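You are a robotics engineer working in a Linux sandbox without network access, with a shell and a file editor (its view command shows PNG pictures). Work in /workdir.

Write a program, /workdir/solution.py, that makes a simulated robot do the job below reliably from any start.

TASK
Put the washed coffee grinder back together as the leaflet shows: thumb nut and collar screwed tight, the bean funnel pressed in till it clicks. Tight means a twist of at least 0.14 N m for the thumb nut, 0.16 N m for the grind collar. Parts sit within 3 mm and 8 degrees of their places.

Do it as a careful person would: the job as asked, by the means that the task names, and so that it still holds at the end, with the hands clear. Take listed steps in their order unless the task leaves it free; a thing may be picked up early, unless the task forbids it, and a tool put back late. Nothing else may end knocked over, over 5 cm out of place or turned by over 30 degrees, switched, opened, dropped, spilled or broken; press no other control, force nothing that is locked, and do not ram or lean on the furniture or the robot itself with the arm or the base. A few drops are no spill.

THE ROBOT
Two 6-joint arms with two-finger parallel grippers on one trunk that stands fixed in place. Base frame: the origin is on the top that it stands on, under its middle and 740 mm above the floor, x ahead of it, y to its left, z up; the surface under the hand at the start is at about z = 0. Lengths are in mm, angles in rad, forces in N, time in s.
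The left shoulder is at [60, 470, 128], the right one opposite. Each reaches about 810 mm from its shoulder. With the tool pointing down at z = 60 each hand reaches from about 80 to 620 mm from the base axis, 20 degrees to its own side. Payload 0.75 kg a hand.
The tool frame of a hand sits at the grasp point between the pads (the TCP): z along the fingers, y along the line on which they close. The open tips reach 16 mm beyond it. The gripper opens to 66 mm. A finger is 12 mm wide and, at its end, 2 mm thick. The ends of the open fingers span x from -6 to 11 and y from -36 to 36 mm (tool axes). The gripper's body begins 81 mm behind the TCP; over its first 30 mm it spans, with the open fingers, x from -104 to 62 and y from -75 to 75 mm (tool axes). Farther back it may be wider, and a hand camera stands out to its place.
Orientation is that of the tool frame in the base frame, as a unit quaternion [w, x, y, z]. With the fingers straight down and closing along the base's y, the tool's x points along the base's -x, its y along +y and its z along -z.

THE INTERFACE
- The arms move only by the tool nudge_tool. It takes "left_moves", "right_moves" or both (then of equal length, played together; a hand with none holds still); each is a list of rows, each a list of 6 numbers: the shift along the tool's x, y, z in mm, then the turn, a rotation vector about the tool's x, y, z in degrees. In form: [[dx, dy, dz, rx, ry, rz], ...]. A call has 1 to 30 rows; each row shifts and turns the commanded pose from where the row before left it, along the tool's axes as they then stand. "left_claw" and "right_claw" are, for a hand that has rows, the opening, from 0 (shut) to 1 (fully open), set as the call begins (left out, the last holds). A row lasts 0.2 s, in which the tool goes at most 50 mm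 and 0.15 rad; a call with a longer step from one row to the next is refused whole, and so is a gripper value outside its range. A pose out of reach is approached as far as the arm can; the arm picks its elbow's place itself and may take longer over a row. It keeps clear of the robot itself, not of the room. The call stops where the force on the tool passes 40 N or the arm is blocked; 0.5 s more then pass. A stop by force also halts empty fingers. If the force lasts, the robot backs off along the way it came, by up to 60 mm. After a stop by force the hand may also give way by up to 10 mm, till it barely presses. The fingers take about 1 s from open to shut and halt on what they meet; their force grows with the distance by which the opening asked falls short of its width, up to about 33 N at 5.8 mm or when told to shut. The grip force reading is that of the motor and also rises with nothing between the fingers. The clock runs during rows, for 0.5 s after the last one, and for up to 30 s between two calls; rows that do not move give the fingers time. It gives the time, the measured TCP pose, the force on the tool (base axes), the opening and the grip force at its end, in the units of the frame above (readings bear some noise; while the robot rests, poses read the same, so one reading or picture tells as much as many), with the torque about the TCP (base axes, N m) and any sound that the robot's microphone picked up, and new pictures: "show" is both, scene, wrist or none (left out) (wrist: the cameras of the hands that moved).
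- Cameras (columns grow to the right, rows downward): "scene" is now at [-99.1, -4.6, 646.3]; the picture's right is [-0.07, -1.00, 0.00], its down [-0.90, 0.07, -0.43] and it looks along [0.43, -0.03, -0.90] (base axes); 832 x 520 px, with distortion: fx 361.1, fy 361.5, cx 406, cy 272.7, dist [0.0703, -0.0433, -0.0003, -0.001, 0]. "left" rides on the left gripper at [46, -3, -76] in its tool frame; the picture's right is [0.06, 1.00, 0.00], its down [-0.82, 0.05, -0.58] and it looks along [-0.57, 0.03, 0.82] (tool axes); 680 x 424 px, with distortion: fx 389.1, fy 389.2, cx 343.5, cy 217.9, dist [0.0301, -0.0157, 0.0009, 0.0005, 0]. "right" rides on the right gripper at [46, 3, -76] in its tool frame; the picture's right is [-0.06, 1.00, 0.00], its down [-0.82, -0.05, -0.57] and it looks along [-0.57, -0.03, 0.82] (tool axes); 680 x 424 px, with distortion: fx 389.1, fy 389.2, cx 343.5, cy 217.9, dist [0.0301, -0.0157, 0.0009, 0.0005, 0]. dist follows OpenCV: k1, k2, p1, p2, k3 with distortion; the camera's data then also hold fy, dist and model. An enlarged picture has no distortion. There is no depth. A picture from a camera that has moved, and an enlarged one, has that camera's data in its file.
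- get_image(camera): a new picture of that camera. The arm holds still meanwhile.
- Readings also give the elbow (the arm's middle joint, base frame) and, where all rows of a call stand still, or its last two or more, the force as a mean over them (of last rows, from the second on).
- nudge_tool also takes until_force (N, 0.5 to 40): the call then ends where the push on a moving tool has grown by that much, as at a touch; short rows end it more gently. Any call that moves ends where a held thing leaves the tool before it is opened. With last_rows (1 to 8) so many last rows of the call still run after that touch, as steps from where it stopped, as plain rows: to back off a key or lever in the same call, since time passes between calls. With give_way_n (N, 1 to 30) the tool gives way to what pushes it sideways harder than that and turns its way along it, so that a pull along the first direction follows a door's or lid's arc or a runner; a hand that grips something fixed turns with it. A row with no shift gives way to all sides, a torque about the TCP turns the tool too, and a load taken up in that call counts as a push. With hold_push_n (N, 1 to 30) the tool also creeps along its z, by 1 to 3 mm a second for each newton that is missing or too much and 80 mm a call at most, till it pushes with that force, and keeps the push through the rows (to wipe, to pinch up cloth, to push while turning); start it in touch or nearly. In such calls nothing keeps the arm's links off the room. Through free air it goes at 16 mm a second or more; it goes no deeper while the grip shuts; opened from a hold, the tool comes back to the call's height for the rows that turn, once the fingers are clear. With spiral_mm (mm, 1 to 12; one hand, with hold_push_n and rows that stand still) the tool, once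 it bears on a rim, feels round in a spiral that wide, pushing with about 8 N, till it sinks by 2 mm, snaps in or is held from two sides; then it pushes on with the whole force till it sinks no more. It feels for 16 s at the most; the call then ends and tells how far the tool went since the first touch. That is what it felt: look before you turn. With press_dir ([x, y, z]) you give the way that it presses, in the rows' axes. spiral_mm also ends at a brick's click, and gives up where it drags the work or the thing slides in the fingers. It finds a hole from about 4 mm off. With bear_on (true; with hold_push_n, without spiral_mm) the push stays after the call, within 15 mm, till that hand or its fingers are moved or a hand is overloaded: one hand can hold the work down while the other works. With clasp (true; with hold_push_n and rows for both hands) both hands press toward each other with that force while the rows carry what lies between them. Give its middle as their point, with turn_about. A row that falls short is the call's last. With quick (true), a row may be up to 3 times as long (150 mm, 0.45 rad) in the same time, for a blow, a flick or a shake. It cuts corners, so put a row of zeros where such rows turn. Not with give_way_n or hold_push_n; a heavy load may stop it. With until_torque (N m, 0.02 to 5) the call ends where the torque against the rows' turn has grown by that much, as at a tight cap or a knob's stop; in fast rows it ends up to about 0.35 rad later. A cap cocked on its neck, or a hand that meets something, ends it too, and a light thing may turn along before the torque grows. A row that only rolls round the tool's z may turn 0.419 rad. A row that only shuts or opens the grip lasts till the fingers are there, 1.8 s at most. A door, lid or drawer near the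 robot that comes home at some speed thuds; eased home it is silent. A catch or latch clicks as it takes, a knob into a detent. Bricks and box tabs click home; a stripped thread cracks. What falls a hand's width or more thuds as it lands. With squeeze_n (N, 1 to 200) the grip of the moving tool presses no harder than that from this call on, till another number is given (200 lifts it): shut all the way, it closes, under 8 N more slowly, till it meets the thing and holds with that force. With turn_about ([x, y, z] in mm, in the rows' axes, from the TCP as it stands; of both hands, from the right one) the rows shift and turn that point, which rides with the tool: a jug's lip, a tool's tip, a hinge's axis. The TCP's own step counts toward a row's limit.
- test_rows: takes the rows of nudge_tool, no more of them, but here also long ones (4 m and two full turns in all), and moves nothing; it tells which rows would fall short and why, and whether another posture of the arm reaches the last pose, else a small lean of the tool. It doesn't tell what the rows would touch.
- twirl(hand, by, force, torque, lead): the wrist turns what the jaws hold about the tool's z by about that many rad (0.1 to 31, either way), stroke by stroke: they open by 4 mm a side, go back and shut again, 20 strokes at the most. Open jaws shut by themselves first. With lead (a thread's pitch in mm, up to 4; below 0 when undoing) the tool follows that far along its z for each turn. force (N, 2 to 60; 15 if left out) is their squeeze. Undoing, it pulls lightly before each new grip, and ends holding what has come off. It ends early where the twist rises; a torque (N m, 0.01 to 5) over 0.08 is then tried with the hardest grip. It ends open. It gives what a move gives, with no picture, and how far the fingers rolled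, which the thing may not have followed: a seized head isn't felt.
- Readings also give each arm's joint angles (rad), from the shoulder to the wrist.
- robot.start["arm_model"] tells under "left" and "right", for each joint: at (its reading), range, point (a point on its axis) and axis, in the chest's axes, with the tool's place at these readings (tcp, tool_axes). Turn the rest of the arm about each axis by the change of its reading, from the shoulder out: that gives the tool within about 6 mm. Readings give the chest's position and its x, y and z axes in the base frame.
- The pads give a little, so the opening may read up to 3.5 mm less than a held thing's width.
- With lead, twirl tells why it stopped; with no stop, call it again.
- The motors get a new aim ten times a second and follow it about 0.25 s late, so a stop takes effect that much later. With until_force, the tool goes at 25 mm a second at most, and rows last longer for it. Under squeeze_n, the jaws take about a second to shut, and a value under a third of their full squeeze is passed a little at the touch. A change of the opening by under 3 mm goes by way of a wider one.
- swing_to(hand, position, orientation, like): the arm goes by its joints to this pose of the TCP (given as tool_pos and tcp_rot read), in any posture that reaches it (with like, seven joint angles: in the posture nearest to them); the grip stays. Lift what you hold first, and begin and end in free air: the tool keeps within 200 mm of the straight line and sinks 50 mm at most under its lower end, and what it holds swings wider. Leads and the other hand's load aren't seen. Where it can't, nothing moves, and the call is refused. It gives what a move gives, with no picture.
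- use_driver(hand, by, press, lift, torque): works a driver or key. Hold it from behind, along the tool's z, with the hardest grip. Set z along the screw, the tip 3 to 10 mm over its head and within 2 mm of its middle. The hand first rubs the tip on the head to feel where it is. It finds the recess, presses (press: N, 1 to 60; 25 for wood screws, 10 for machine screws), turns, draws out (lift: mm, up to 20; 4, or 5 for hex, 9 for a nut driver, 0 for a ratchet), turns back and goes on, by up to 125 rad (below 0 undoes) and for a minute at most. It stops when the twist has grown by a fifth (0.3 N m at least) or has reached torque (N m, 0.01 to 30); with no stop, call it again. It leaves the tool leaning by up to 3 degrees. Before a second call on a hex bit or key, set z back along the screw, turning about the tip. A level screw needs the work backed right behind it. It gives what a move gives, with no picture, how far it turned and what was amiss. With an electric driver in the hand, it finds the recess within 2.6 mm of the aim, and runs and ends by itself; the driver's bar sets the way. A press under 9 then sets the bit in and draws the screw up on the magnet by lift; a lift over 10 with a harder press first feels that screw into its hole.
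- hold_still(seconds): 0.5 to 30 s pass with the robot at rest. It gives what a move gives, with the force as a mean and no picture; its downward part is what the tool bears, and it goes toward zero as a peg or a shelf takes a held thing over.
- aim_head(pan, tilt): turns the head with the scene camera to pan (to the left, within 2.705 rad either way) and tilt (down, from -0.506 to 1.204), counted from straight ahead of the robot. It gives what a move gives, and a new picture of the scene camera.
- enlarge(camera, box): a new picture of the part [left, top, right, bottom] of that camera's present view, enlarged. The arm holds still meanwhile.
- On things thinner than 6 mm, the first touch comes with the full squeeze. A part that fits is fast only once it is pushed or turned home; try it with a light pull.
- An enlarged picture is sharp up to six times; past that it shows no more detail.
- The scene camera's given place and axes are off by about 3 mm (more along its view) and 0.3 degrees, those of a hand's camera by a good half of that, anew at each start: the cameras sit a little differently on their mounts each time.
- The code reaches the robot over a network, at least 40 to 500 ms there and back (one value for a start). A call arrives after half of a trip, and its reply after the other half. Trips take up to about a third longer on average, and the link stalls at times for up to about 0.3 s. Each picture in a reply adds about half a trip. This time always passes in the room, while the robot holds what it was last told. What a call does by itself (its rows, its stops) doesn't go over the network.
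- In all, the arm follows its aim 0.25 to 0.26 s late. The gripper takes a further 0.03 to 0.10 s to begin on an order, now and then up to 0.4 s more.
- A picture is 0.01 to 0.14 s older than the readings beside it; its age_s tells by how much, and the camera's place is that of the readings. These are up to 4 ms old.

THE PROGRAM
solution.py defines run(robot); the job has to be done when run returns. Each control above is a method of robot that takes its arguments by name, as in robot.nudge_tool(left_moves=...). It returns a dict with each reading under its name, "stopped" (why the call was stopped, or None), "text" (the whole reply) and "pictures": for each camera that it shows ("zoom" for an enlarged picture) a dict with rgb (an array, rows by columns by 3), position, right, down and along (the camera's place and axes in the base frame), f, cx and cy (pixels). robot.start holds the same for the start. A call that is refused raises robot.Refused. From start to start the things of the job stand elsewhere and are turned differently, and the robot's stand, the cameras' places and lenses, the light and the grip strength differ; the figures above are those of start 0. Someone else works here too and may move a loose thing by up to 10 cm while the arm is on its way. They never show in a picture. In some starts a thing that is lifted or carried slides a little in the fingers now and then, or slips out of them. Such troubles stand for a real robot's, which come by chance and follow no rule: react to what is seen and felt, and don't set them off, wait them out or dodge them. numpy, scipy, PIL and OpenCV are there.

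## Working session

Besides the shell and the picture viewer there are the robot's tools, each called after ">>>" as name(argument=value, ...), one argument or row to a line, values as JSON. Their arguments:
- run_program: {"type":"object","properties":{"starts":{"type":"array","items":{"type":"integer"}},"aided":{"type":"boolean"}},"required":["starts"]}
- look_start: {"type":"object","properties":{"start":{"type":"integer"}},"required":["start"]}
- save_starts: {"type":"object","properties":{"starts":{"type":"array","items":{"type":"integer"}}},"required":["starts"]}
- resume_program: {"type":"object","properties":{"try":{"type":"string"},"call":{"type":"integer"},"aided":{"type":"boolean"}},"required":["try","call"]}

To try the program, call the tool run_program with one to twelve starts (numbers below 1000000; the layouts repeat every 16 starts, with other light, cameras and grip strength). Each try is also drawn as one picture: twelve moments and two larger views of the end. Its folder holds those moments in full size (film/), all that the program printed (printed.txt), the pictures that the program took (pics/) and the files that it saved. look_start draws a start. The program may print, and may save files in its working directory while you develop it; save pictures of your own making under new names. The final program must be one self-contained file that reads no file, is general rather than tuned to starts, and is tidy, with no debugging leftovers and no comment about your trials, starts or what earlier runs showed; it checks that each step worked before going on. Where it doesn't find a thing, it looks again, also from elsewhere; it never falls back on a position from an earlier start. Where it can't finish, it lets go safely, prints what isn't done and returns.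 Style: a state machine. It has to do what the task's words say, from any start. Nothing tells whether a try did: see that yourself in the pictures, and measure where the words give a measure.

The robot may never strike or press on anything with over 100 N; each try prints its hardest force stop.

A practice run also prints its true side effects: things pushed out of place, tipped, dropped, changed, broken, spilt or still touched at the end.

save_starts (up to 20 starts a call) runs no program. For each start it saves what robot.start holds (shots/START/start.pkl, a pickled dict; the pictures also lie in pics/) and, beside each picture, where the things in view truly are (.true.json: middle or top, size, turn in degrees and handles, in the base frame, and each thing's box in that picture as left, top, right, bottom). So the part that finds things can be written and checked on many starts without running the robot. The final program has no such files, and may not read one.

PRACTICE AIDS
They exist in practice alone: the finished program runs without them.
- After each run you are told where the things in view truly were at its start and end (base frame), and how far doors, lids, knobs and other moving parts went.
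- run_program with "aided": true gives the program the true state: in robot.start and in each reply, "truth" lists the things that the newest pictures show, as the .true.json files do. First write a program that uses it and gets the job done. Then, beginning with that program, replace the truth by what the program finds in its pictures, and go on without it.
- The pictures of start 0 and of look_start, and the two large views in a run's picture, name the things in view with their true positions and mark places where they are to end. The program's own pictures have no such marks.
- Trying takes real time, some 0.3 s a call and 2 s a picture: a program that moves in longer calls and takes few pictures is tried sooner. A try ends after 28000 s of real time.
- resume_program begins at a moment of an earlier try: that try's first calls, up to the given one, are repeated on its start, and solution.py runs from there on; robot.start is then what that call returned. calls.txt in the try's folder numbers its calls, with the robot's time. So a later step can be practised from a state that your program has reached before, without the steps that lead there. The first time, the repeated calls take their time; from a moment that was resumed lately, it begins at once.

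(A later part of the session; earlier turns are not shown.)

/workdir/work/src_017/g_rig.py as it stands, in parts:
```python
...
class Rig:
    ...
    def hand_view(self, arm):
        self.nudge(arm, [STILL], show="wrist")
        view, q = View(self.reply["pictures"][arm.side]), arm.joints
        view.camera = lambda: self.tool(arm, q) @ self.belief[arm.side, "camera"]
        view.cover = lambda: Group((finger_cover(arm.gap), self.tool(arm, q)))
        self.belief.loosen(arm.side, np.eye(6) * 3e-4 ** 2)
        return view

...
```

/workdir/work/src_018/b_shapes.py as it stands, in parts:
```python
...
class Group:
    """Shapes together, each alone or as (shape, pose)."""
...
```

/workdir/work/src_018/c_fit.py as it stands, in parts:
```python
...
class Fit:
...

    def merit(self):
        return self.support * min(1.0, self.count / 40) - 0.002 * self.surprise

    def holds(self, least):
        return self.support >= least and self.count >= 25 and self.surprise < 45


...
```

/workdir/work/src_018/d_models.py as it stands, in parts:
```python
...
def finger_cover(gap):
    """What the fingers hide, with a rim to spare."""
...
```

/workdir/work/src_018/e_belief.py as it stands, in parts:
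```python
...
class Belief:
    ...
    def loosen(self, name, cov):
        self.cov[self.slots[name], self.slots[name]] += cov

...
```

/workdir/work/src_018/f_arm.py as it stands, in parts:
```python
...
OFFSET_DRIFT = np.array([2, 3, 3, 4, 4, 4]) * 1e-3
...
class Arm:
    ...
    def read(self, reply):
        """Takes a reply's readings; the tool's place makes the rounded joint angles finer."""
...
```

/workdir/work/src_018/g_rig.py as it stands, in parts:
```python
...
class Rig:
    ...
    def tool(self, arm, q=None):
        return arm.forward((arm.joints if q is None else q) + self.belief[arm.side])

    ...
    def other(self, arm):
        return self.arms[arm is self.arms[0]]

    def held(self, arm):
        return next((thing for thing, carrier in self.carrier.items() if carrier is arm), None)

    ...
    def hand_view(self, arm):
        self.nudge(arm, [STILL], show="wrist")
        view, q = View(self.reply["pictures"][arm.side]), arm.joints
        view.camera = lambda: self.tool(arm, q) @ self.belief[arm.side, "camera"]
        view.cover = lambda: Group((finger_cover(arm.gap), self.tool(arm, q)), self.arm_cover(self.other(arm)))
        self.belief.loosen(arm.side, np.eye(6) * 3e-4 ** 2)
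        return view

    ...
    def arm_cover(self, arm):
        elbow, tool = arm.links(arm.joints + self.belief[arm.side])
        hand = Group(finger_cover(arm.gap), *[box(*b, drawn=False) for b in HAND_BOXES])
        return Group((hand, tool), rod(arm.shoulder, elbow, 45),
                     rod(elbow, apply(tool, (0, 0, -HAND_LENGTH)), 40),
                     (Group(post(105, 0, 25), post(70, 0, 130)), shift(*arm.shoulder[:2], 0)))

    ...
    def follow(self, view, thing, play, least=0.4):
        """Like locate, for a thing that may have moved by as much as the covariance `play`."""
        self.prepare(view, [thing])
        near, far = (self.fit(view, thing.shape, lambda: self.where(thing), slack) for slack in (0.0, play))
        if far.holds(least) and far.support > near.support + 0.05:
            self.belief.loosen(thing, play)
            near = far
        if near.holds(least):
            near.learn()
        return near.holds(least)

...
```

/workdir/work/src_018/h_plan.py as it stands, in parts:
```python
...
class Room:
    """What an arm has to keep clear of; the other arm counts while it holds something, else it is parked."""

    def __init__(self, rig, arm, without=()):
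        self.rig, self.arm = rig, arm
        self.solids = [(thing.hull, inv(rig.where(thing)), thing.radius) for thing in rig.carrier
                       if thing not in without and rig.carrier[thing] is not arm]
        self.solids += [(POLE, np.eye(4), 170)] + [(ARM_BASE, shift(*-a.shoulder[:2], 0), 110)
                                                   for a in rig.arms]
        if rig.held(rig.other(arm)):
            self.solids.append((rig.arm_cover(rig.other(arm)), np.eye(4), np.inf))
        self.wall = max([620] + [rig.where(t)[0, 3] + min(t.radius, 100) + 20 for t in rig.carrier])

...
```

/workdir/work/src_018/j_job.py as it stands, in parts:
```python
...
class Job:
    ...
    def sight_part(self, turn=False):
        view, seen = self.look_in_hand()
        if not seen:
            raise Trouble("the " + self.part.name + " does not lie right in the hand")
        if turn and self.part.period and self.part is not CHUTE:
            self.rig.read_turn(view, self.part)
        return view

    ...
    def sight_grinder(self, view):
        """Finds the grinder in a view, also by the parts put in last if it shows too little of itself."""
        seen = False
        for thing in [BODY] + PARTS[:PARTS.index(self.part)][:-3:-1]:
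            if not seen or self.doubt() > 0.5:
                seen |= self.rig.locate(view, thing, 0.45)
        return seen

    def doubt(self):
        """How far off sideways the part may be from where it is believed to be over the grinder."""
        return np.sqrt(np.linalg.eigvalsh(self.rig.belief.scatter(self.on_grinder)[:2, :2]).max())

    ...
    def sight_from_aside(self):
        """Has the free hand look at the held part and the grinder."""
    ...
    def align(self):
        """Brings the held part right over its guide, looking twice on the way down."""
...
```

```bash
cd /workdir && sed -n 330,600p src/j_job.py; cat work/dev.py; cat work/p.sh
```

```text
    def sight_grinder(self, view):
        """Finds the grinder in a view, also by the parts put in last if it shows too little of itself."""
        seen = False
        for thing in [BODY] + PARTS[:PARTS.index(self.part)][:-3:-1]:
            if not seen or self.doubt() > 0.5:
                seen |= self.rig.locate(view, thing, 0.45)
        return seen

    def doubt(self):
        """How far off sideways the part may be from where it is believed to be over the grinder."""
        return np.sqrt(np.linalg.eigvalsh(self.rig.belief.scatter(self.on_grinder)[:2, :2]).max())

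    def sight(self):
        rig = self.rig
        seen = self.sight_grinder(self.sight_part())
        if not seen or self.doubt() > 0.6:
            view = rig.close_view(rig.where(self.part)[:3, 3])
            seen |= self.sight_grinder(view)
            rig.locate(view, self.part)
        if not seen:
            raise Trouble("the grinder is not where it was seen")
        if self.doubt() > 0.75:
            self.sight_from_aside()

    def sight_from_aside(self):
        """Has the free hand look at the held part and the grinder."""
        rig, helper = self.rig, self.rig.other(self.arm)
        spots = apply(rig.where(self.part), part_points(self.part))
        for _, tool in Room(rig, helper).viewpoints(spots, 220)[:1]:
            self.travel(helper, tool)
            view = rig.hand_view(helper)
            if self.sight_grinder(view):
                rig.locate(view, self.part)
            self.park(helper)

    def align(self):
        """Brings the held part right over its guide, looking twice on the way down."""
        part = self.part
        self.sight()
        self.hold_over(part.approach, part.standoff, level=2, within=8, tries=3)
        self.hold_over(part.entry + 9, part.standoff, level=2, within=3, tries=2)
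        self.sight()
        self.hold_over(part.entry + 5, 0, level=0.6, within=2.5, tries=8)
        return self.insert if self.aside() < 3 else self.blocked

    def lower(self, rockings):
        """Lowers the held part toward where it is let go, rocking it where it catches."""
        rig, arm, lowest = self.rig, self.arm, self.part.release
        height, stalls = self.height(), 0
        while height > lowest + 1 and stalls <= rockings and self.aside() < 5 and not (stalls and self.is_in(2.5)):
            goal = max(lowest - 1 - stalls, height - 7)
            if stalls:
                ring = [(0.7 + 0.8 * stalls) * np.array([np.cos(a), np.sin(a)]) for a in np.arange(12) * PI / 3]
                path = [rig.joints_for(arm, self.seat_pose(goal, *aside)) for aside in ring + [(0, 0)]]
            else:
                path = rig.straight(arm, self.seat_pose(goal))
            rig.drive(arm, path, pace=4, free=False)
            before, height = height, self.height()
            stalls = 0 if before - height > 2.5 else stalls + 1

    def is_in(self, slack=3.5):
        """Whether the part has entered its guide, so that it must not be pulled out again."""
        return self.aside() < 5 and self.height() < min(self.part.release + slack, self.part.entry - 0.8)

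    def insert(self):
        rig, part = self.rig, self.part
        rig.latched &= part is not FUNNEL
        # Rocking the lid could lever the funnel out of its catch.
        self.lower(max(0, self.attempts - 1) if part is LID else 3)
        if self.needs_click() and self.aside() < 3 and (part is FUNNEL or self.height() < part.entry + 5):
            return self.click_in
        return self.let_go if self.is_in() or part is FUNNEL and rig.latched else self.blocked

    def needs_click(self):
        return self.part in (FUNNEL, GUARD, LID) and not self.rig.latched

    def click_in(self):
        """Presses the funnel, a little harder each time, till its catch is heard."""
        for depth in (3, 7, 12, 18):
            self.rig.slide(self.arm, self.seat_pose(self.height() - depth), pace=3, free=False)
            if self.rig.latched:
                return self.let_go
        self.ease()
        return self.blocked

    def blocked(self):
        self.attempts += 1
        if self.attempts > 3:
            raise Trouble("the " + self.part.name + " does not go in")
        self.rise(max(3, self.part.approach - self.height()), pace=6)
        self.rig.belief.loosen(self.part, spread(1.5, [3, 3, 3 if self.part.period else 0]))
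        self.sight_part(turn=self.attempts == 2)
        return self.carry

    def expect_seated(self):
        """Notes the part where it should be once it is in its guide and let go."""
        part, height = self.part, self.part.seat[2, 3]
        if part.thread and not self.tight:
            height = max(height, part.release - self.screwed * part.thread.pitch)
        self.rig.note(part, part.seat_at(height), spread([0.4, 0.4, 1], [1, 1, 2 if part.period else 0]), BODY)

    def let_go(self):
        self.ease()
        self.rig.set_gap(self.arm, self.grip.hold.width + min(10, self.part.spare + 1))
        self.attempts, self.screwed, self.tight = 0, 0.0, False
        self.expect_seated()
        self.rise(self.grip.rise + 5, pace=8)
        return self.reach_thread if self.part.thread else self.check

    # Screwing it tight.

    def rolling_pose(self, rise=0.0):
        """The tool's pose on the screwed part's axis, as upright as reach allows, wound back for a stroke."""
        rig, arm, part = self.rig, self.arm, self.part
        tips = apply(rig.where(BODY), (SHAFT_X, 0, self.height() + part.thread.tips + rise))
        tool = self.within_reach(arm, shift(*tips) @ downward(arm.heading(tips)) @ shift(0, 0, -15.5))
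        return rig.tool(arm, np.r_[rig.joints_for(arm, tool)[:5], -arm.sign * ROLL_LIMIT])

    def stroke_left(self):
        return ROLL_LIMIT - self.arm.sign * self.arm.aim[5]

    def free_run(self):
        """How far the part can surely be turned before it meets its seat."""
        part = self.part
        return 2 * PI * ((part.release - part.seat[2, 3]) / part.thread.pitch - 0.4 - self.screwed)

    def turn_part(self, by, **options):
        arm, part, before = self.arm, self.part, self.arm.joints[5]
        ran = self.rig.roll(arm, by, **options)
        turns = arm.sign * (arm.joints[5] - before) / (2 * PI)
        self.screwed += turns
        self.rig.belief.values[part] = part.seat_at(max(part.seat[2, 3], self.height() - turns * part.thread.pitch))
        return ran

    def reach_thread(self):
        """Brings the nearer hand over the part that sits on its thread."""
        rig, part = self.rig, self.part
        self.use_nearer_arm()
        self.grip = Grip(part, part.holds[0])
        view = self.look_from(self.rolling_pose(self.grip.rise), self.grip.opening)
        if not (self.sight_grinder(view) and self.sight_seated(view) and self.sits_right()):
            raise Trouble("the " + part.name + " is not on its thread")
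        rig.settle(self.arm, self.rolling_pose(self.grip.rise - 3), FINGERS, level=1, height=3)
        return self.regrip

    def regrip(self):
        rig, arm, part = self.rig, self.arm, self.part
        if self.free_run() < -6 * PI:
            self.screwed = 0.0
            raise Trouble("the " + part.name + " does not get tight")
        rig.settle(arm, self.rolling_pose(), FINGERS, level=1, height=1.5, tries=4)
        rig.set_gap(arm, 0, part.thread.squeeze)
        if not self.gripping():
            raise Trouble("the fingers did not close on the " + part.name)
        rig.slide(arm, raised(rig.tool(arm), -1 - part.thread.pitch), pace=4, free=False)
        return self.screw if self.free_run() > 1 else self.tighten

    def screw(self):
        """Runs the part down its thread for one stroke."""
        stroke = min(self.stroke_left() - 0.2, self.free_run())
        return self.wind_back if self.turn_part(stroke, until_torque=self.part.thread.tight) else self.tighten

    def wind_back(self):
        self.rig.set_gap(self.arm, self.grip.hold.width + 12)
        if not self.rig.roll(self.arm, self.stroke_left() - 2 * ROLL_LIMIT):
            raise Trouble("the hand cannot turn back")
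        return self.regrip

    def tighten(self):
        """Turns on step by step, till the part is felt to withstand well over the twist asked for."""
        rig, arm, tight = self.rig, self.arm, self.part.thread.tight
        felt = [tight]
        while felt[-1] < 3 * tight and sum(twist > 1.5 * tight for twist in felt) < 8:
            loose = felt[-1] < 0.6 * tight
            if self.stroke_left() < (0.6 if loose else 0):
                return self.wind_back
            self.turn_part(0.2 if loose else 0.04)
            felt.append(rig.twist(arm))
        print("The", self.part.name, "withstands %.2f N m." % np.median(felt[-3:]))
        self.tight = True
        rig.set_gap(arm, self.grip.hold.width + 12)
        self.expect_seated()
        self.rise(self.grip.rise + 5, pace=8)
        rig.belief.loosen(BODY, standing(0.7, 0.4))
        self.watch_grinder()
        return self.check

    # Checking, and putting right.

    def sight_seated(self, view):
        play = spread([2.5, 2.5, 7], [5, 5, 4 if self.part.period else 0])
        return self.rig.follow(view, self.part, play, 0.35)

    def sits_right(self):
        part, seated = self.part, self.part.seat[2, 3]
        highest = part.release if part.thread and not self.tight else seated
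        level = tilt_of(self.on_grinder()) < 6 * DEG
        return level and self.aside() < 2.5 and seated - 3 < self.height() < highest + 3

    def verify(self, view):
        """Whether a hand's view shows the part in its place, with the funnel in its catch."""
        rig, part = self.rig, self.part
        if not self.sight_grinder(view):
            view = rig.close_view(rig.where(part)[:3, 3])
            self.sight_grinder(view)
        if not self.sight_seated(view):
            rig.forget(part)
            raise Trouble("the " + part.name + " is not to be seen in its place")
        return self.sits_right() and not self.needs_click()

    def check(self):
        """Looks whether the part has come to sit in its place."""
        if not self.verify(self.rig.hand_view(self.arm)):
            raise Trouble("the " + self.part.name + " does not sit right")
        return self.tick_off

    def inspect(self):
        """Takes a second look at the part on the grinder, and takes it off again if it sits badly."""
        self.use_nearer_arm()
        self.expect_seated()
        right = self.verify(self.look_from(self.viewpoint(None), FULL_GAP))
        if self.part.thread and self.is_in() and not (right and self.tight):
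            self.tight = False
            return self.reach_thread
        return self.tick_off if right else self.plan

    def tick_off(self):
        print("The", self.todo.pop(0).name, "is in place.")
        self.begin_part()
        return self.choose

    def recover(self):
        """Frees the hand after a trouble, so that the table can be looked over anew."""
        rig, arm = self.rig, self.arm
        self.surveyed, self.attempts = False, 0
        for side in ("left", "right"):
            rig.belief.loosen(side, np.diag(OFFSET_DRIFT ** 2))
        part = rig.held(arm)
        if part and self.gripping():
            return self.let_go if self.is_in() else self.put_back
        rig.forget(part)
        if self.grip and rig.tool(arm)[2, 3] < 330:
            rig.set_gap(arm, max(arm.gap, self.grip.hold.width + 8))
            self.rise(self.grip.rise + 15, pace=8)
        return self.choose

    def put_back(self):
        """Chooses a free spot for the held part."""
        rig, arm, part = self.rig, self.arm, self.part
        if self.aside() < 30:
            self.rise(max(3, part.approach - self.height()), pace=4)
        planner = Planner(rig, part)
        options = cheapest(option for spot in planner.free_spots()
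                           for option in rest_options(planner.rooms[arm], self.grip, spot))
        if not options:
            raise Trouble("there is no room to put the " + part.name + " down")
        self.rest = options[0][1]
        return self.set_down


def run(robot):
    Job(robot).run()


# ================= DEV HARNESS =================
import pickle, traceback, time
np.set_printoptions(precision=1,suppress=True,linewidth=200)
def tw(T):
    v=to_twist(T);return np.r_[v[:3],v[3:]/DEG]
def truth_pose(t):
    return shift(t['centre'][0],t['centre'][1],t['foot_top_z'][0])@rot_z((t['yaw']+90*(t['name'] in('leaflet','grinder body')))*DEG)
class Spy:
    def __init__(s,robot):
        s.robot=robot;s.start=robot.start;s.Refused=robot.Refused;s.log=[];s.truth={};s.n=0;s.t=0;s.seen=[];s.keep('start',{},s.start)
    def keep(s,name,k,r):
        if r.get('pictures'): s.seen=[t['name'] for t in r.get('truth',[])]
        for t in r.get('truth',[]): s.truth[t['name']]=t
        s.t=r.get('time',s.t)
        e={a:b for a,b in r.items() if a not in('pictures','text')}
        e['pictures']={c:{a:(b if a!='rgb' else int(np.asarray(b).sum())) for a,b in p.items()} for c,p in r.get('pictures',{}).items()}
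        s.log.append((name,k,e))
        odd={a:b for a,b in r.items() if not a.startswith(('left_','right_','chest','head')) and 'allow a turn' not in a and 'it has an f' not in a and a not in('taken','stops so far') and a not in('pictures','text','time','truth','arm_model') and (a!='stopped' or b)}
        if odd and s.n and name=='nudge_tool': say('   !!',{a:b for a,b in odd.items() if not a.startswith('stopped in')})
    def __getattr__(s,name):
        def f(**k):
            s.n+=1
            try: r=getattr(s.robot,name)(**k)
            except s.Refused as e: s.log.append((name,k,str(e)));say('REFUSED',e);raise
            s.keep(name,k,r);return r
        return f
SPY=JOB=None
TRACE=open('trace.txt','w')
def say(*a): print('#%d %.0fs'%(SPY.n,SPY.t),*a,file=TRACE,flush=True)
_fit=Rig.fit
def fit_(s,view,shape,place,slack=0.,**k):
    guess=place();cov=s.belief.scatter(lambda:inv(view.camera())@place())+spread(.15,.1)+slack
    fit=_fit(s,view,shape,place,slack,**k)
    name=next((t.name for t in s.carrier if t.shape is shape),'fingers')
    d=tw(inv(guess)@fit.pose)
    if not(name=='fingers' and fit.support>.6): say('   fit',name,'wide' if np.any(slack) else '','%.2f n%d s%.0f'%(fit.support,fit.count,fit.surprise),d)
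    SPY.log.append(('fit',dict(n=SPY.n,name=name,sum=int(view.rgb.sum()),cam=view.pose,guess=guess,cov=cov,wide=bool(np.any(slack)),pose=fit.pose,support=fit.support,
        things={t.name:s.where(t) for t in s.carrier},held=[t.name for t,c in s.carrier.items() if isinstance(c,Arm)],tools={a.side:(s.tool(a),a.gap) for a in s.arms},truth=dict(SPY.truth),seen=SPY.seen),None))
    return fit
Rig.fit=fit_
def traced(cls,name,after):
    f=getattr(cls,name)
    @functools.wraps(f)
    def g(s,*a,**k):
        r=f(s,*a,**k);after(s,r,*a,**k);return r
    setattr(cls,name,g)
def wrench(s,arm): return 'F',s.reply[arm.side+'_ft_force'],'M',s.reply[arm.side+'_moment'],'gap',arm.gap
traced(Rig,'set_gap',lambda s,r,arm,gap,*a,**k:say('   gap',round(gap,1),'->',arm.gap,s.reply[arm.side+'_gripper_force']))
traced(Rig,'roll',lambda s,r,arm,*a,**k:say('   roll %.2f'%arm.joints[5],r,'tilt %.1f'%(180-tilt_of(s.tool(arm))/DEG),'screwed %.2f'%JOB.screwed,'twist %.2f'%s.twist(arm),'gap',arm.gap))
traced(Rig,'read_turn',lambda s,r,*a,**k:r or say('   turn unclear'))
def tell(j,part):
    t=SPY.truth.get(part.name);b=SPY.truth.get('grinder body')
    if t and b and part.name in SPY.seen: say('   TRUTH',part.name,np.array(t['centre'][:2])-apply(truth_pose(b),part.seat[:3,3])[:2],t['foot_top_z'],'yaw',t['yaw'],'tilt',t['tilt'],'| body',b['centre'],b['yaw'],b['tilt'])
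traced(Job,'plan',lambda j,r:say('=====',j.part.name,j.arm.side,'at',j.rig.where(j.part)[:3,3],'tilt',round(tilt_of(j.rig.where(j.part))/DEG),'lean',round(j.grip.lean/DEG),'skew',j.grip.skew/DEG,'rest',None if j.rest is None else j.rest[:2,3]))
traced(Job,'sight',lambda j,r:(say('   sighted',j.on_grinder()[:3,3]-j.part.seat[:3,3]*(1,1,0),'doubt %.2f'%j.doubt()),tell(j,j.part)))
traced(Job,'align',lambda j,r:say('   aligned',j.on_grinder()[:3,3]-j.part.seat[:3,3]*(1,1,0)))
traced(Job,'survey',lambda j,r:say('   missing',[p.name for p in j.missing()],LEAFLET in j.rig.carrier))
def state(name):
    f=getattr(Job,name)
    @functools.wraps(f)
    def g(j):
        say('--',name);part=j.todo[0] if j.todo else None
        try: r=f(j)
        except Trouble as e:
            say('TROUBLE',name,e)
            if part: tell(j,part)
            raise
        if name in('check','reach_thread','inspect') and part in j.rig.carrier:
            at=inv(j.rig.where(BODY))@j.rig.where(part)
            say('   seated',part.name,at[:3,3]-part.seat[:3,3],'tilt %.1f'%(tilt_of(at)/DEG));tell(j,part)
        return r
    setattr(Job,name,g)
for n in 'survey calibrate seek choose tick_off approach hover take set_down carry align insert click_in blocked let_go reach_thread regrip screw wind_back tighten inspect check reseat press recover put_back review finish'.split():
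    if hasattr(Job,n): state(n)
def run(robot):
    global SPY,JOB
    if len(robot.start.get('pictures',{}))<3 or 'arm_model' not in robot.start:
        print([k for k in robot.start],list(robot.start.get('pictures',{})))
        robot.start['pictures']={c:robot.get_image(camera=c)['pictures'][c] for c in('scene','left','right')}
        robot.start.setdefault('arm_model',{s:{'point':[0,[60,y,0]]} for s,y in(('left',470),('right',-470))})
    SPY=Spy(robot);JOB=Job(SPY)
    try:
        if 'SETUP' in globals(): SETUP(JOB)
        JOB.run()
    except Exception: print(traceback.format_exc()[-1500:]);say(traceback.format_exc())
    print('time',SPY.t,'calls',SPY.n)
    if type(robot).__name__!='Replay': pickle.dump(SPY.log,open('log.pkl','wb'))

_drive=Rig.drive
def drive(s,arm,path,pace=45,free=True,**o):
    q0,sag=arm.joints,arm.sag
    _drive(s,arm,path,pace,free,**o);r=True
    SPY.log.append(('drive',dict(side=arm.side,q0=q0,goal=path[-1],aim=arm.aim,sag=sag,q=arm.joints,free=free,ok=r,held=getattr(s.held(arm),'name',None)),None))
    if not free and s.held(arm): say('   push',len(path),JOB.on_grinder()[:3,3]-JOB.part.seat[:3,3]*(1,1,0),*wrench(s,arm))
    return r
Rig.drive=drive
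p () 
{ 
    awk -v a=$2 -v b=$3 '{n=substr($1,2)+0} n>=a&&n<=b' runs/$1/trace.txt | cut -c1-${4:-150}
}
```

```bash
cd /workdir && python - <<'EOF'
import re
def sub(path, a, b, n=1):
    s=open(path).read()
    assert s.count(a)>=1,(path,a)
    if n==1: assert s.count(a)==1,(path,a,s.count(a))
    open(path,'w').write(s.replace(a,b))
J='src/j_job.py';G='src/g_rig.py';H='src/h_plan.py';D='src/d_models.py';I='src/i_find.py';C='src/c_fit.py'
# 1
sub(J,'''        seen = self.sight_grinder(self.sight_part())
        if not seen or self.doubt() > 0.6:
''','''        seen = self.sight_grinder(self.sight_part())
        if not seen:
            rig.belief.loosen(self.arm.side, np.diag((4 * OFFSET_DRIFT) ** 2))
        if not seen or self.doubt() > 0.6:
''')
s=open(J).read()
a=s.index('        if self.doubt() > 0.75:\n            self.sight_from_aside()');b=s.index('    def align(self):')
open(J,'w').write(s[:a]+'\n'+s[b:])
sub(H,'''    """What an arm has to keep clear of; the other arm counts while it holds something, else it is parked."""''','''    """What an arm has to keep clear of while the other arm is parked."""''')
sub(H,'''        if rig.held(rig.other(arm)):
            self.solids.append((rig.arm_cover(rig.other(arm)), np.eye(4), np.inf))
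''','')
sub(G,'''Group((finger_cover(arm.gap), self.tool(arm, q)), self.arm_cover(self.other(arm)))''','''Group((finger_cover(arm.gap), self.tool(arm, q)))''')
# 2
sub(G,'''        if far.holds(least) and far.support > near.support + 0.05:
''','''        if far.holds(least) and far.support > near.support + 0.05 and far.found() > near.found():
''')
sub(C,'''    def merit(self):
''','''    def found(self):
        return self.support * self.count

    def merit(self):
''')
EOF
grep -n "follow_grinder\|watch_grinder" src/*.py; source work/p.sh; grep -n "wide" runs/018_start50/trace.txt | grep "grinder" | head -40
```

```text
src/j_job.py:112:        if not (BODY in rig.carrier and self.follow_grinder(view) or find_body(rig, view)):
src/j_job.py:125:    def follow_grinder(self, view):
src/j_job.py:128:    def watch_grinder(self):
src/j_job.py:132:        if not self.follow_grinder(view) and rig.is_gone(view, BODY):
src/j_job.py:323:        self.watch_grinder()
src/j_job.py:504:        self.watch_grinder()
42:#32 100s    fit grinder body wide 0.81 n313 s0 [-0. -0.  0. -0. -0. -0.]
102:#73 202s    fit grinder body wide 0.82 n292 s0 [ 0. -0. -0. -0.  0. -0.]
151:#98 256s    fit grinder body wide 0.81 n700 s0 [ 0.  -0.1 -0.1 -0.  -0.  -0. ]
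198:#123 310s    fit grinder body wide 0.79 n692 s0 [ 0.  -0.1 -0.1 -0.  -0.  -0. ]
243:#147 363s    fit grinder body wide 0.77 n642 s0 [ 0.  0. -0.  0.  0. -0.]
350:#240 561s    fit grinder body wide 0.80 n620 s0 [ 0.1 -0.1 -0.1 -0.  -0.  -0. ]
376:#252 588s    fit grinder body wide 0.81 n644 s0 [ 0.1 -0.  -0.  -0.   0.  -0. ]
417:#275 644s    fit grinder body wide 0.81 n369 s0 [ 0.   0.1 -0.   0.   0.  -0. ]
493:#344 790s    fit grinder body wide 0.79 n543 s0 [ 0.1  0.  -0.1 -0.  -0.  -0. ]
516:#360 821s    fit grinder body wide 0.81 n542 s0 [ 0. -0. -0. -0. -0.  0.]
557:#391 884s    fit grinder body wide 0.77 n453 s0 [ 0. -0. -0. -0. -0. -0.]
600:#416 930s    fit grinder body wide 0.78 n433 s0 [ 0.1  0.1 -0.   0.   0.   0.1]
629:#433 975s    fit grinder body wide 0.80 n543 s0 [ 0.1  0.  -0.  -0.   0.   0. ]
694:#479 1077s    fit grinder body wide 0.79 n105 s2 [ 7.7  0.2 -0.   0.   0.   0.1]
763:#522 1178s    fit grinder body wide 0.72 n137 s0 [ 0.3  0.1 -0.   0.   0.  -0.1]
807:#546 1219s    fit grinder body wide 0.74 n459 s2 [-7.3 -0.1 -0.   0.   0.  -0.1]
834:#561 1258s    fit grinder body wide 0.80 n532 s0 [-0. -0. -0. -0. -0. -0.]
```

```bash
cd /workdir && grep -n "pop" runs/018_*/trace.txt | cut -c1-200; source work/p.sh; for r in $(grep -l "pop" runs/018_*/trace.txt | cut -d/ -f2); do n=$(grep "pop" runs/$r/trace.txt | head -1 | sed 's/^#\([0-9]*\).*/\1/'); echo == $r $n; p $r $((n-8)) $((n+3)) 200; done
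```

```text
runs/018_start49/trace.txt:751:#547 1064s    !! {'heard': 'pop'}
runs/018_start50/trace.txt:586:#403 913s    !! {'heard': 'pop'}
runs/018_start52/trace.txt:724:#514 960s    !! {'heard': 'pop'}
== 018_start49 547
#539 1046s    fit grinder body  0.91 n57 s0 [ 0.  0. -0. -0.  0.  0.]
#539 1046s    fit finger guard  0.52 n204 s0 [ 0.  -0.  -0.   0.  -0.1 -0. ]
#539 1046s    fit bean funnel  0.63 n409 s0 [-0. -0.  0. -0.  0. -0.]
#539 1046s    fit funnel lid  0.68 n166 s0 [ 0.  -0.1 -0.4  0.2 -0.1  0. ]
#541 1052s    fit grinder body  0.88 n39 s0 [-0.4 -0.1 -0.2  0.   0.  -0.1]
#541 1052s    fit finger guard  0.48 n91 s0 [ 0.1  0.3 -0.1 -0.   0.   0. ]
#541 1052s    fit bean funnel  0.55 n194 s0 [ 0.1 -0.  -0.1 -0.   0.   0. ]
#541 1052s    fit funnel lid  0.53 n52 s0 [-0.1 -0.1 -0.1 -0.   0.  -0. ]
#542 1056s    sighted [ -0.2  -2.  296.1] doubt 0.77
#542 1056s    TRUTH funnel lid [ 3.9 -1. ] [292.0, 326.0] yaw -95.0 tilt 1 | body [325.0, 40.0, 99.0] -90.0 0
#547 1064s    !! {'heard': 'pop'}
#550 1068s    aligned [ -0.4   1.2 287.9]
#550 1068s -- insert
== 018_start50 403
#397 901s    fit bean funnel  0.51 n500 s0 [-0.1 -0.1  0.  -0.   0.1 -0. ]
#397 901s    fit bean funnel wide 0.51 n501 s0 [-0.2  0.   0.2 -0.1  0.2  0. ]
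#397 901s    fit grinder body  0.72 n56 s0 [-0.3  0.1 -0.1  0.   0.  -0.1]
#397 901s    fit silicone seal  0.49 n63 s0 [-0.1 -0.1 -0.1 -0.   0.  -0. ]
#397 901s    fit grind collar  0.22 n109 s0 [-0.1 -0.  -0.1  0.  -0.   0. ]
#397 901s    sighted [ -0.3  -0.8 223.1] doubt 0.56
#397 901s    TRUTH bean funnel [-0.1 -1. ] [223.0, 304.0] yaw -169.0 tilt 0 | body [325.0, 90.0, 99.0] -90.0 0
#398 904s    aligned [  0.4   0.3 218.8]
#398 904s -- insert
#399 905s    push 2 [ -0.4  -0.3 211. ] F [7.2, -12.3, 6.4] M [0.22, 0.09, 0.05] gap 2.9
#400 907s    push 2 [ -0.2  -0.2 205.1] F [6.8, -12.1, 6.8] M [0.29, 0.08, 0.02] gap 2.9
#400 907s -- click_in
#401 909s    push 2 [ -0.2  -0.4 205.2] F [5.8, -11.1, 6.8] M [0.28, 0.08, 0.01] gap 2.9
#402 911s    !! {'heard': 'snap'}
#402 911s    push 2 [  0.3  -0.9 203.8] F [7.1, -10.0, 9.0] M [0.39, 0.25, 0.1] gap 2.9
#402 911s -- let_go
#403 913s    !! {'heard': 'pop'}
#403 913s    push 2 [  1.1  -1.7 206.2] F [3.4, -5.4, 0.0] M [0.22, 0.19, 0.04] gap 2.9
#404 915s    gap 12.6 -> 13.0 0.0
#405 917s -- check
#406 918s    fit grinder body  0.92 n46 s0 [-0.   0.1 -0.   0.   0.   0. ]
#406 918s    fit bean funnel  0.58 n360 s1 [-0.3 -0.3  0.5  0.1 -0.  -0. ]
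#406 918s    fit bean funnel wide 0.58 n362 s0 [-0.4 -0.4  0.6 -0.   0.  -0. ]
#406 918s TROUBLE check the bean funnel does not sit right
#406 918s    TRUTH bean funnel [-0.1  0. ] [206.0, 286.0] yaw -169.0 tilt 0 | body [325.0, 90.0, 99.0] -90.0 0
#406 918s -- recover
== 018_start52 514
#507 948s    aligned [  0.2   0.3 220.2]
#507 948s -- insert
#508 950s    push 2 [  0.8   0.  213.1] F [10.9, -14.1, 7.3] M [0.25, 0.1, 0.01] gap 2.9
#509 951s    push 2 [  0.1  -0.3 207.1] F [9.8, -13.0, 7.9] M [0.27, 0.15, 0.0] gap 2.9
#510 952s    push 2 [  0.2  -0.4 206.9] F [9.7, -13.1, 7.7] M [0.19, 0.13, -0.01] gap 2.9
#510 952s -- click_in
#511 955s    push 2 [  0.2  -0.8 206.8] F [1.2, -0.9, 5.0] M [0.22, 0.08, 0.05] gap 2.9
#512 958s    !! {'heard': 'snap'}
#512 958s    push 2 [  0.2  -0.5 206.3] F [9.6, -12.3, 9.6] M [0.36, 0.29, -0.1] gap 2.9
#512 958s -- let_go
#513 959s    push 2 [  0.5  -0.8 206.6] F [-2.5, 2.3, -11.3] M [-0.22, -0.05, -0.02] gap 2.9
#514 960s    !! {'heard': 'pop'}
#514 960s    gap 12.6 -> 12.8 0.0
#515 962s -- check
#516 963s    fit grinder body  0.91 n19 s0 [ 0.1 -0.9  0.5 -0.1 -0.  -0. ]
#516 963s    fit silicone seal  0.58 n16 s0 [ 0.  -0.3  0.4 -0.1 -0.  -0. ]
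#516 963s    fit grind collar  0.47 n46 s0 [-0.2 -0.6  0.6 -0.1 -0.  -0. ]
#516 963s    fit bean funnel  0.66 n329 s1 [-0.1  0.2  1.5  0.   0.1  0. ]
#516 963s    fit bean funnel wide 0.66 n331 s0 [-0.2  0.3  1.6 -0.   0.1 -0. ]
#516 963s TROUBLE check the bean funnel does not sit right
#516 963s    TRUTH bean funnel [-0.1  0. ] [206.0, 286.0] yaw -12.0 tilt 0 | body [375.0, 40.0, 99.0] -90.0 0
#516 963s -- recover
#517 965s    gap 12.8 -> 12.8 0.0
```

```bash
cd /workdir && grep -h "fit cone burr" runs/018_*/trace.txt runs/014_*/trace.txt | awk '{for(i=1;i<=NF;i++) if($i ~ /^0\.[0-9][0-9]$/){print $i; break}}' | sort | uniq -c | awk '{printf "%s:%s ",$2,$1}'; echo; grep -h TROUBLE runs/018_*/trace.txt | cut -d' ' -f3- | sort | uniq -c; grep -n "TROUBLE.*cone" runs/018_*/trace.txt
```

```text
0.00:20 0.28:1 0.33:1 0.34:1 0.35:1 0.37:4 0.38:1 0.39:1 0.40:3 0.42:1 0.45:2 0.47:4 0.48:1 0.49:6 0.50:7 0.51:11 0.52:10 0.53:14 0.54:13 0.55:14 0.56:15 0.57:14 0.58:25 0.59:22 0.60:13 0.61:21 0.62:17 0.63:33 0.64:23 0.65:20 0.66:12 0.67:11 0.68:9 0.69:7 0.70:10 0.71:9 0.72:5 0.73:2 0.74:8 0.75:10 0.76:5 0.77:2 0.78:8 0.79:9 0.80:7 0.81:1 0.82:1 0.83:3 0.84:1 0.85:5 0.88:2 0.90:1 0.92:1 0.93:2 
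      2 TROUBLE approach the cone burr is not where it was seen
      1 TROUBLE approach the dosing cup is not where it was seen
      1 TROUBLE carry a part slipped out of the fingers
      2 TROUBLE check the bean funnel does not sit right
      2 TROUBLE check the funnel lid does not sit right
      1 TROUBLE hover the cone burr is not where it was seen
      2 TROUBLE hover the grounds chute is not where it was seen
      1 TROUBLE reach_thread the thumb nut is not on its thread
      1 TROUBLE set_down a part slipped out of the fingers
      2 TROUBLE take the arm was stopped
      1 TROUBLE take the fingers did not close on the ring burr
runs/018_start52/trace.txt:170:#111 238s TROUBLE approach the cone burr is not where it was seen
runs/018_start52/trace.txt:195:#123 263s TROUBLE approach the cone burr is not where it was seen
runs/018_start56/trace.txt:230:#160 393s TROUBLE hover the cone burr is not where it was seen
```

```bash
cd /workdir && source work/p.sh; p 018_start52 108 135 160 | grep -v "fit \(grind c\|sili\|bean\|finger\|funnel\)"; echo; p 018_start56 156 172 160| grep -v "fit \(grind c\|sili\|bean\|finger\|funnel\)"; grep -n "take the arm was stopped" runs/018_*/trace.txt
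```

```text
#108 232s    fit grinder body  0.76 n340 s0 [ 0.1  0.2 -0.1  0.1  0.   0. ]
#108 232s    fit sweeper wheel  0.80 n165 s1 [-0.4 -0.1  0.4 -0.1 -0.3  0.3]
#108 232s    fit sweeper wheel wide 0.83 n164 s0 [-0.7  0.1  0.9 -0.  -0.   0.3]
#108 232s    seated sweeper wheel [-0.2 -0.1  0.4] tilt 0.3
#108 232s    TRUTH sweeper wheel [-0.1  0. ] [155.0, 164.0] yaw -90.0 tilt 0 | body [375.0, 40.0, 99.0] -90.0 0
#108 232s -- tick_off
#108 232s -- choose
#108 232s ===== cone burr left at [172.8 323.   -0. ] tilt 0 lean 16 skew [0. 0. 0.] rest None
#108 232s -- approach
#109 234s    gap 46.6 -> 46.4 0.0
#111 238s    fit cone burr  0.40 n47 s1 [ 2.5 -0.5  0.8 -0.1 -0.4 -0.1]
#111 238s    fit cone burr wide 0.38 n51 s0 [ 2.7 -0.3  0.3 -0.  -0.1  0.1]
#111 238s TROUBLE approach the cone burr is not where it was seen
#111 238s    TRUTH cone burr [-235.1  282. ] [0.0, 22.0] yaw -142.0 tilt 0 | body [375.0, 40.0, 99.0] -90.0 0
#111 238s -- recover
#112 240s    gap 46.4 -> 46.4 0.1
#113 242s -- choose
#113 242s -- survey
#121 246s    fit grinder body  0.78 n496 s0 [ 0. -0. -0.  0.  0.  0.]
#121 246s    fit grinder body wide 0.78 n496 s0 [ 0.2 -0.  -0.   0.   0.   0. ]
#121 246s    fit thumb nut  0.90 n40 s0 [ 0.  0. -0. -0. -0.  0.]
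#121 246s    fit ring burr  0.71 n78 s0 [-0.  -0.  -0.  -0.   0.  -0.1]
#121 246s    fit cone burr  0.37 n39 s1 [-0.4  0.  -6.6 -0.1 -0.4 -0. ]
#121 246s    fit cone burr  0.79 n38 s0 [ 0.  0. -0. -0. -0.  0.]
#121 246s    missing [] True
#121 246s -- calibrate
#121 246s -- seek
#121 246s -- choose
#121 246s ===== cone burr left at [172.7 323.   -0. ] tilt 0 lean 16 skew [0. 0. 0.] rest None
#121 246s -- approach
#123 263s    fit cone burr  0.40 n45 s1 [ 2.9  0.   0.7 -0.  -0.5 -0. ]
#123 263s    fit cone burr wide 0.42 n49 s0 [ 3.  -0.   0.3 -0.1 -0.1 -0. ]
#123 263s TROUBLE approach the cone burr is not where it was seen
#123 263s    TRUTH cone burr [-235.1  282. ] [0.0, 22.0] yaw -142.0 tilt 0 | body [375.0, 40.0, 99.0] -90.0 0
#123 263s -- recover
#124 268s    gap 46.4 -> 46.4 0.0
#125 271s -- choose
#125 271s -- survey
#133 275s    fit grinder body  0.78 n496 s0 [ 0. -0. -0.  0.  0.  0.]
#133 275s    fit grinder body wide 0.80 n453 s0 [ 0.2 -0.  -0.   0.   0.  -0. ]
#133 275s    fit thumb nut  0.90 n40 s0 [ 0.  0. -0. -0. -0.  0.]
#133 275s    fit ring burr  0.72 n78 s0 [-0.  -0.  -0.  -0.   0.  -0.1]
#133 275s    fit cone burr  0.39 n39 s1 [-0.4  0.5 -6.6 -0.7 -0.5 -0. ]
#133 275s    fit cone burr  0.80 n38 s0 [ 0.   0.  -0.  -0.  -0.   0.1]
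#133 275s    missing [] True
#133 275s -- calibrate
#133 275s -- seek
#133 275s -- choose
#133 275s ===== cone burr left at [172.8 323.   -0. ] tilt 0 lean 16 skew [0. 0. 0.] rest None
#133 275s -- approach
#135 292s    fit cone burr  0.66 n35 s0 [ 2.2 -0.5  0.6 -0.1 -0.3  0.1]
#135 292s    fit cone burr wide 0.66 n35 s0 [ 2.2 -0.5  0.5 -0.1 -0.1  0.1]
#135 292s    turn unclear
#135 292s    fit thumb nut  0.91 n42 s0 [ 0.6 -0.1 -0.5  0.   0.   0.2]
#135 292s    fit ring burr  0.00 n0 s0 [-0.  0.  0. -0.  0. -0.]
#135 292s -- hover

#156 385s    gap 46.6 -> 46.6 0.0
#158 390s    fit cone burr  0.57 n60 s1 [ 1.4  0.3  0.6  0.1 -0.1  0. ]
#158 390s    fit cone burr wide 0.59 n60 s0 [ 1.6  0.8  0.   0.  -0.   0.1]
#158 390s    turn unclear
#158 390s    fit thumb nut  0.00 n0 s0 [ 0.  0.  0. -0.  0.  0.]
#158 390s    fit ring burr  0.36 n76 s0 [ 0.1 -0.1  0.2  0.   0.  -0. ]
#158 390s -- hover
#160 393s    fit cone burr  0.35 n97 s0 [ 0.4 -0.1 -0.1 -0.  -0.   0.2]
#160 393s    fit cone burr wide 0.37 n97 s0 [ 0.7 -0.2 -0.3 -0.   0.   0.1]
#160 393s TROUBLE hover the cone burr is not where it was seen
#160 393s    TRUTH cone burr [-221.1  120. ] [0.0, 22.0] yaw 103.0 tilt 0 | body [375.0, -60.0, 99.0] -90.0 0
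#160 393s -- recover
#161 395s    gap 46.6 -> 46.6 0.1
#162 398s -- choose
#162 398s -- survey
#170 404s    fit grinder body  0.76 n524 s0 [ 0.1  0.   0.  -0.1  0.  -0. ]
#170 404s    fit grinder body wide 0.76 n523 s0 [ 0.3  0.1 -0.  -0.  -0.   0. ]
#170 404s    fit thumb nut  0.89 n47 s0 [-0.  0. -0. -0. -0.  0.]
#170 404s    fit ring burr  0.69 n92 s0 [ 0.  0. -0. -0. -0.  0.]
#170 404s    fit cone burr  0.37 n42 s1 [-0.4 -0.6 -6.   0.4 -0.7 -0. ]
#170 404s    fit cone burr  0.79 n42 s0 [0.  0.  0.  0.  0.  0.2]
#170 404s    missing [] True
#170 404s -- calibrate
#170 404s -- seek
#170 404s -- choose
#170 404s ===== cone burr right at [188.3  60.9   0. ] tilt 0 lean 16 skew [0. 0. 0.] rest None
#170 404s -- approach
#172 431s    fit cone burr  0.56 n60 s0 [-0.6  0.8 -0.6  0.1  0.1  0.3]
#172 431s    fit cone burr wide 0.57 n60 s0 [-0.5  1.1 -1.1 -0.1  0.   0.3]
#172 431s    fit cone burr  0.58 n60 s0 [ 0.1  0.1 -0.2  0.  -0.   0. ]
#172 431s    fit thumb nut  0.00 n0 s0 [ 0.  0.  0.  0. -0.  0.]
#172 431s    fit ring burr  0.47 n85 s1 [ 0.7  0.1 -1.6 -0.1  0.1 -0.1]
#172 431s ===== cone burr right at [188.3  60.9  -0. ] tilt 0 lean 16 skew [0. 0. 0.] rest None
#172 431s -- hover
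runs/018_start59/trace.txt:242:#144 388s TROUBLE take the arm was stopped
runs/018_start59/trace.txt:273:#159 423s TROUBLE take the arm was stopped
```

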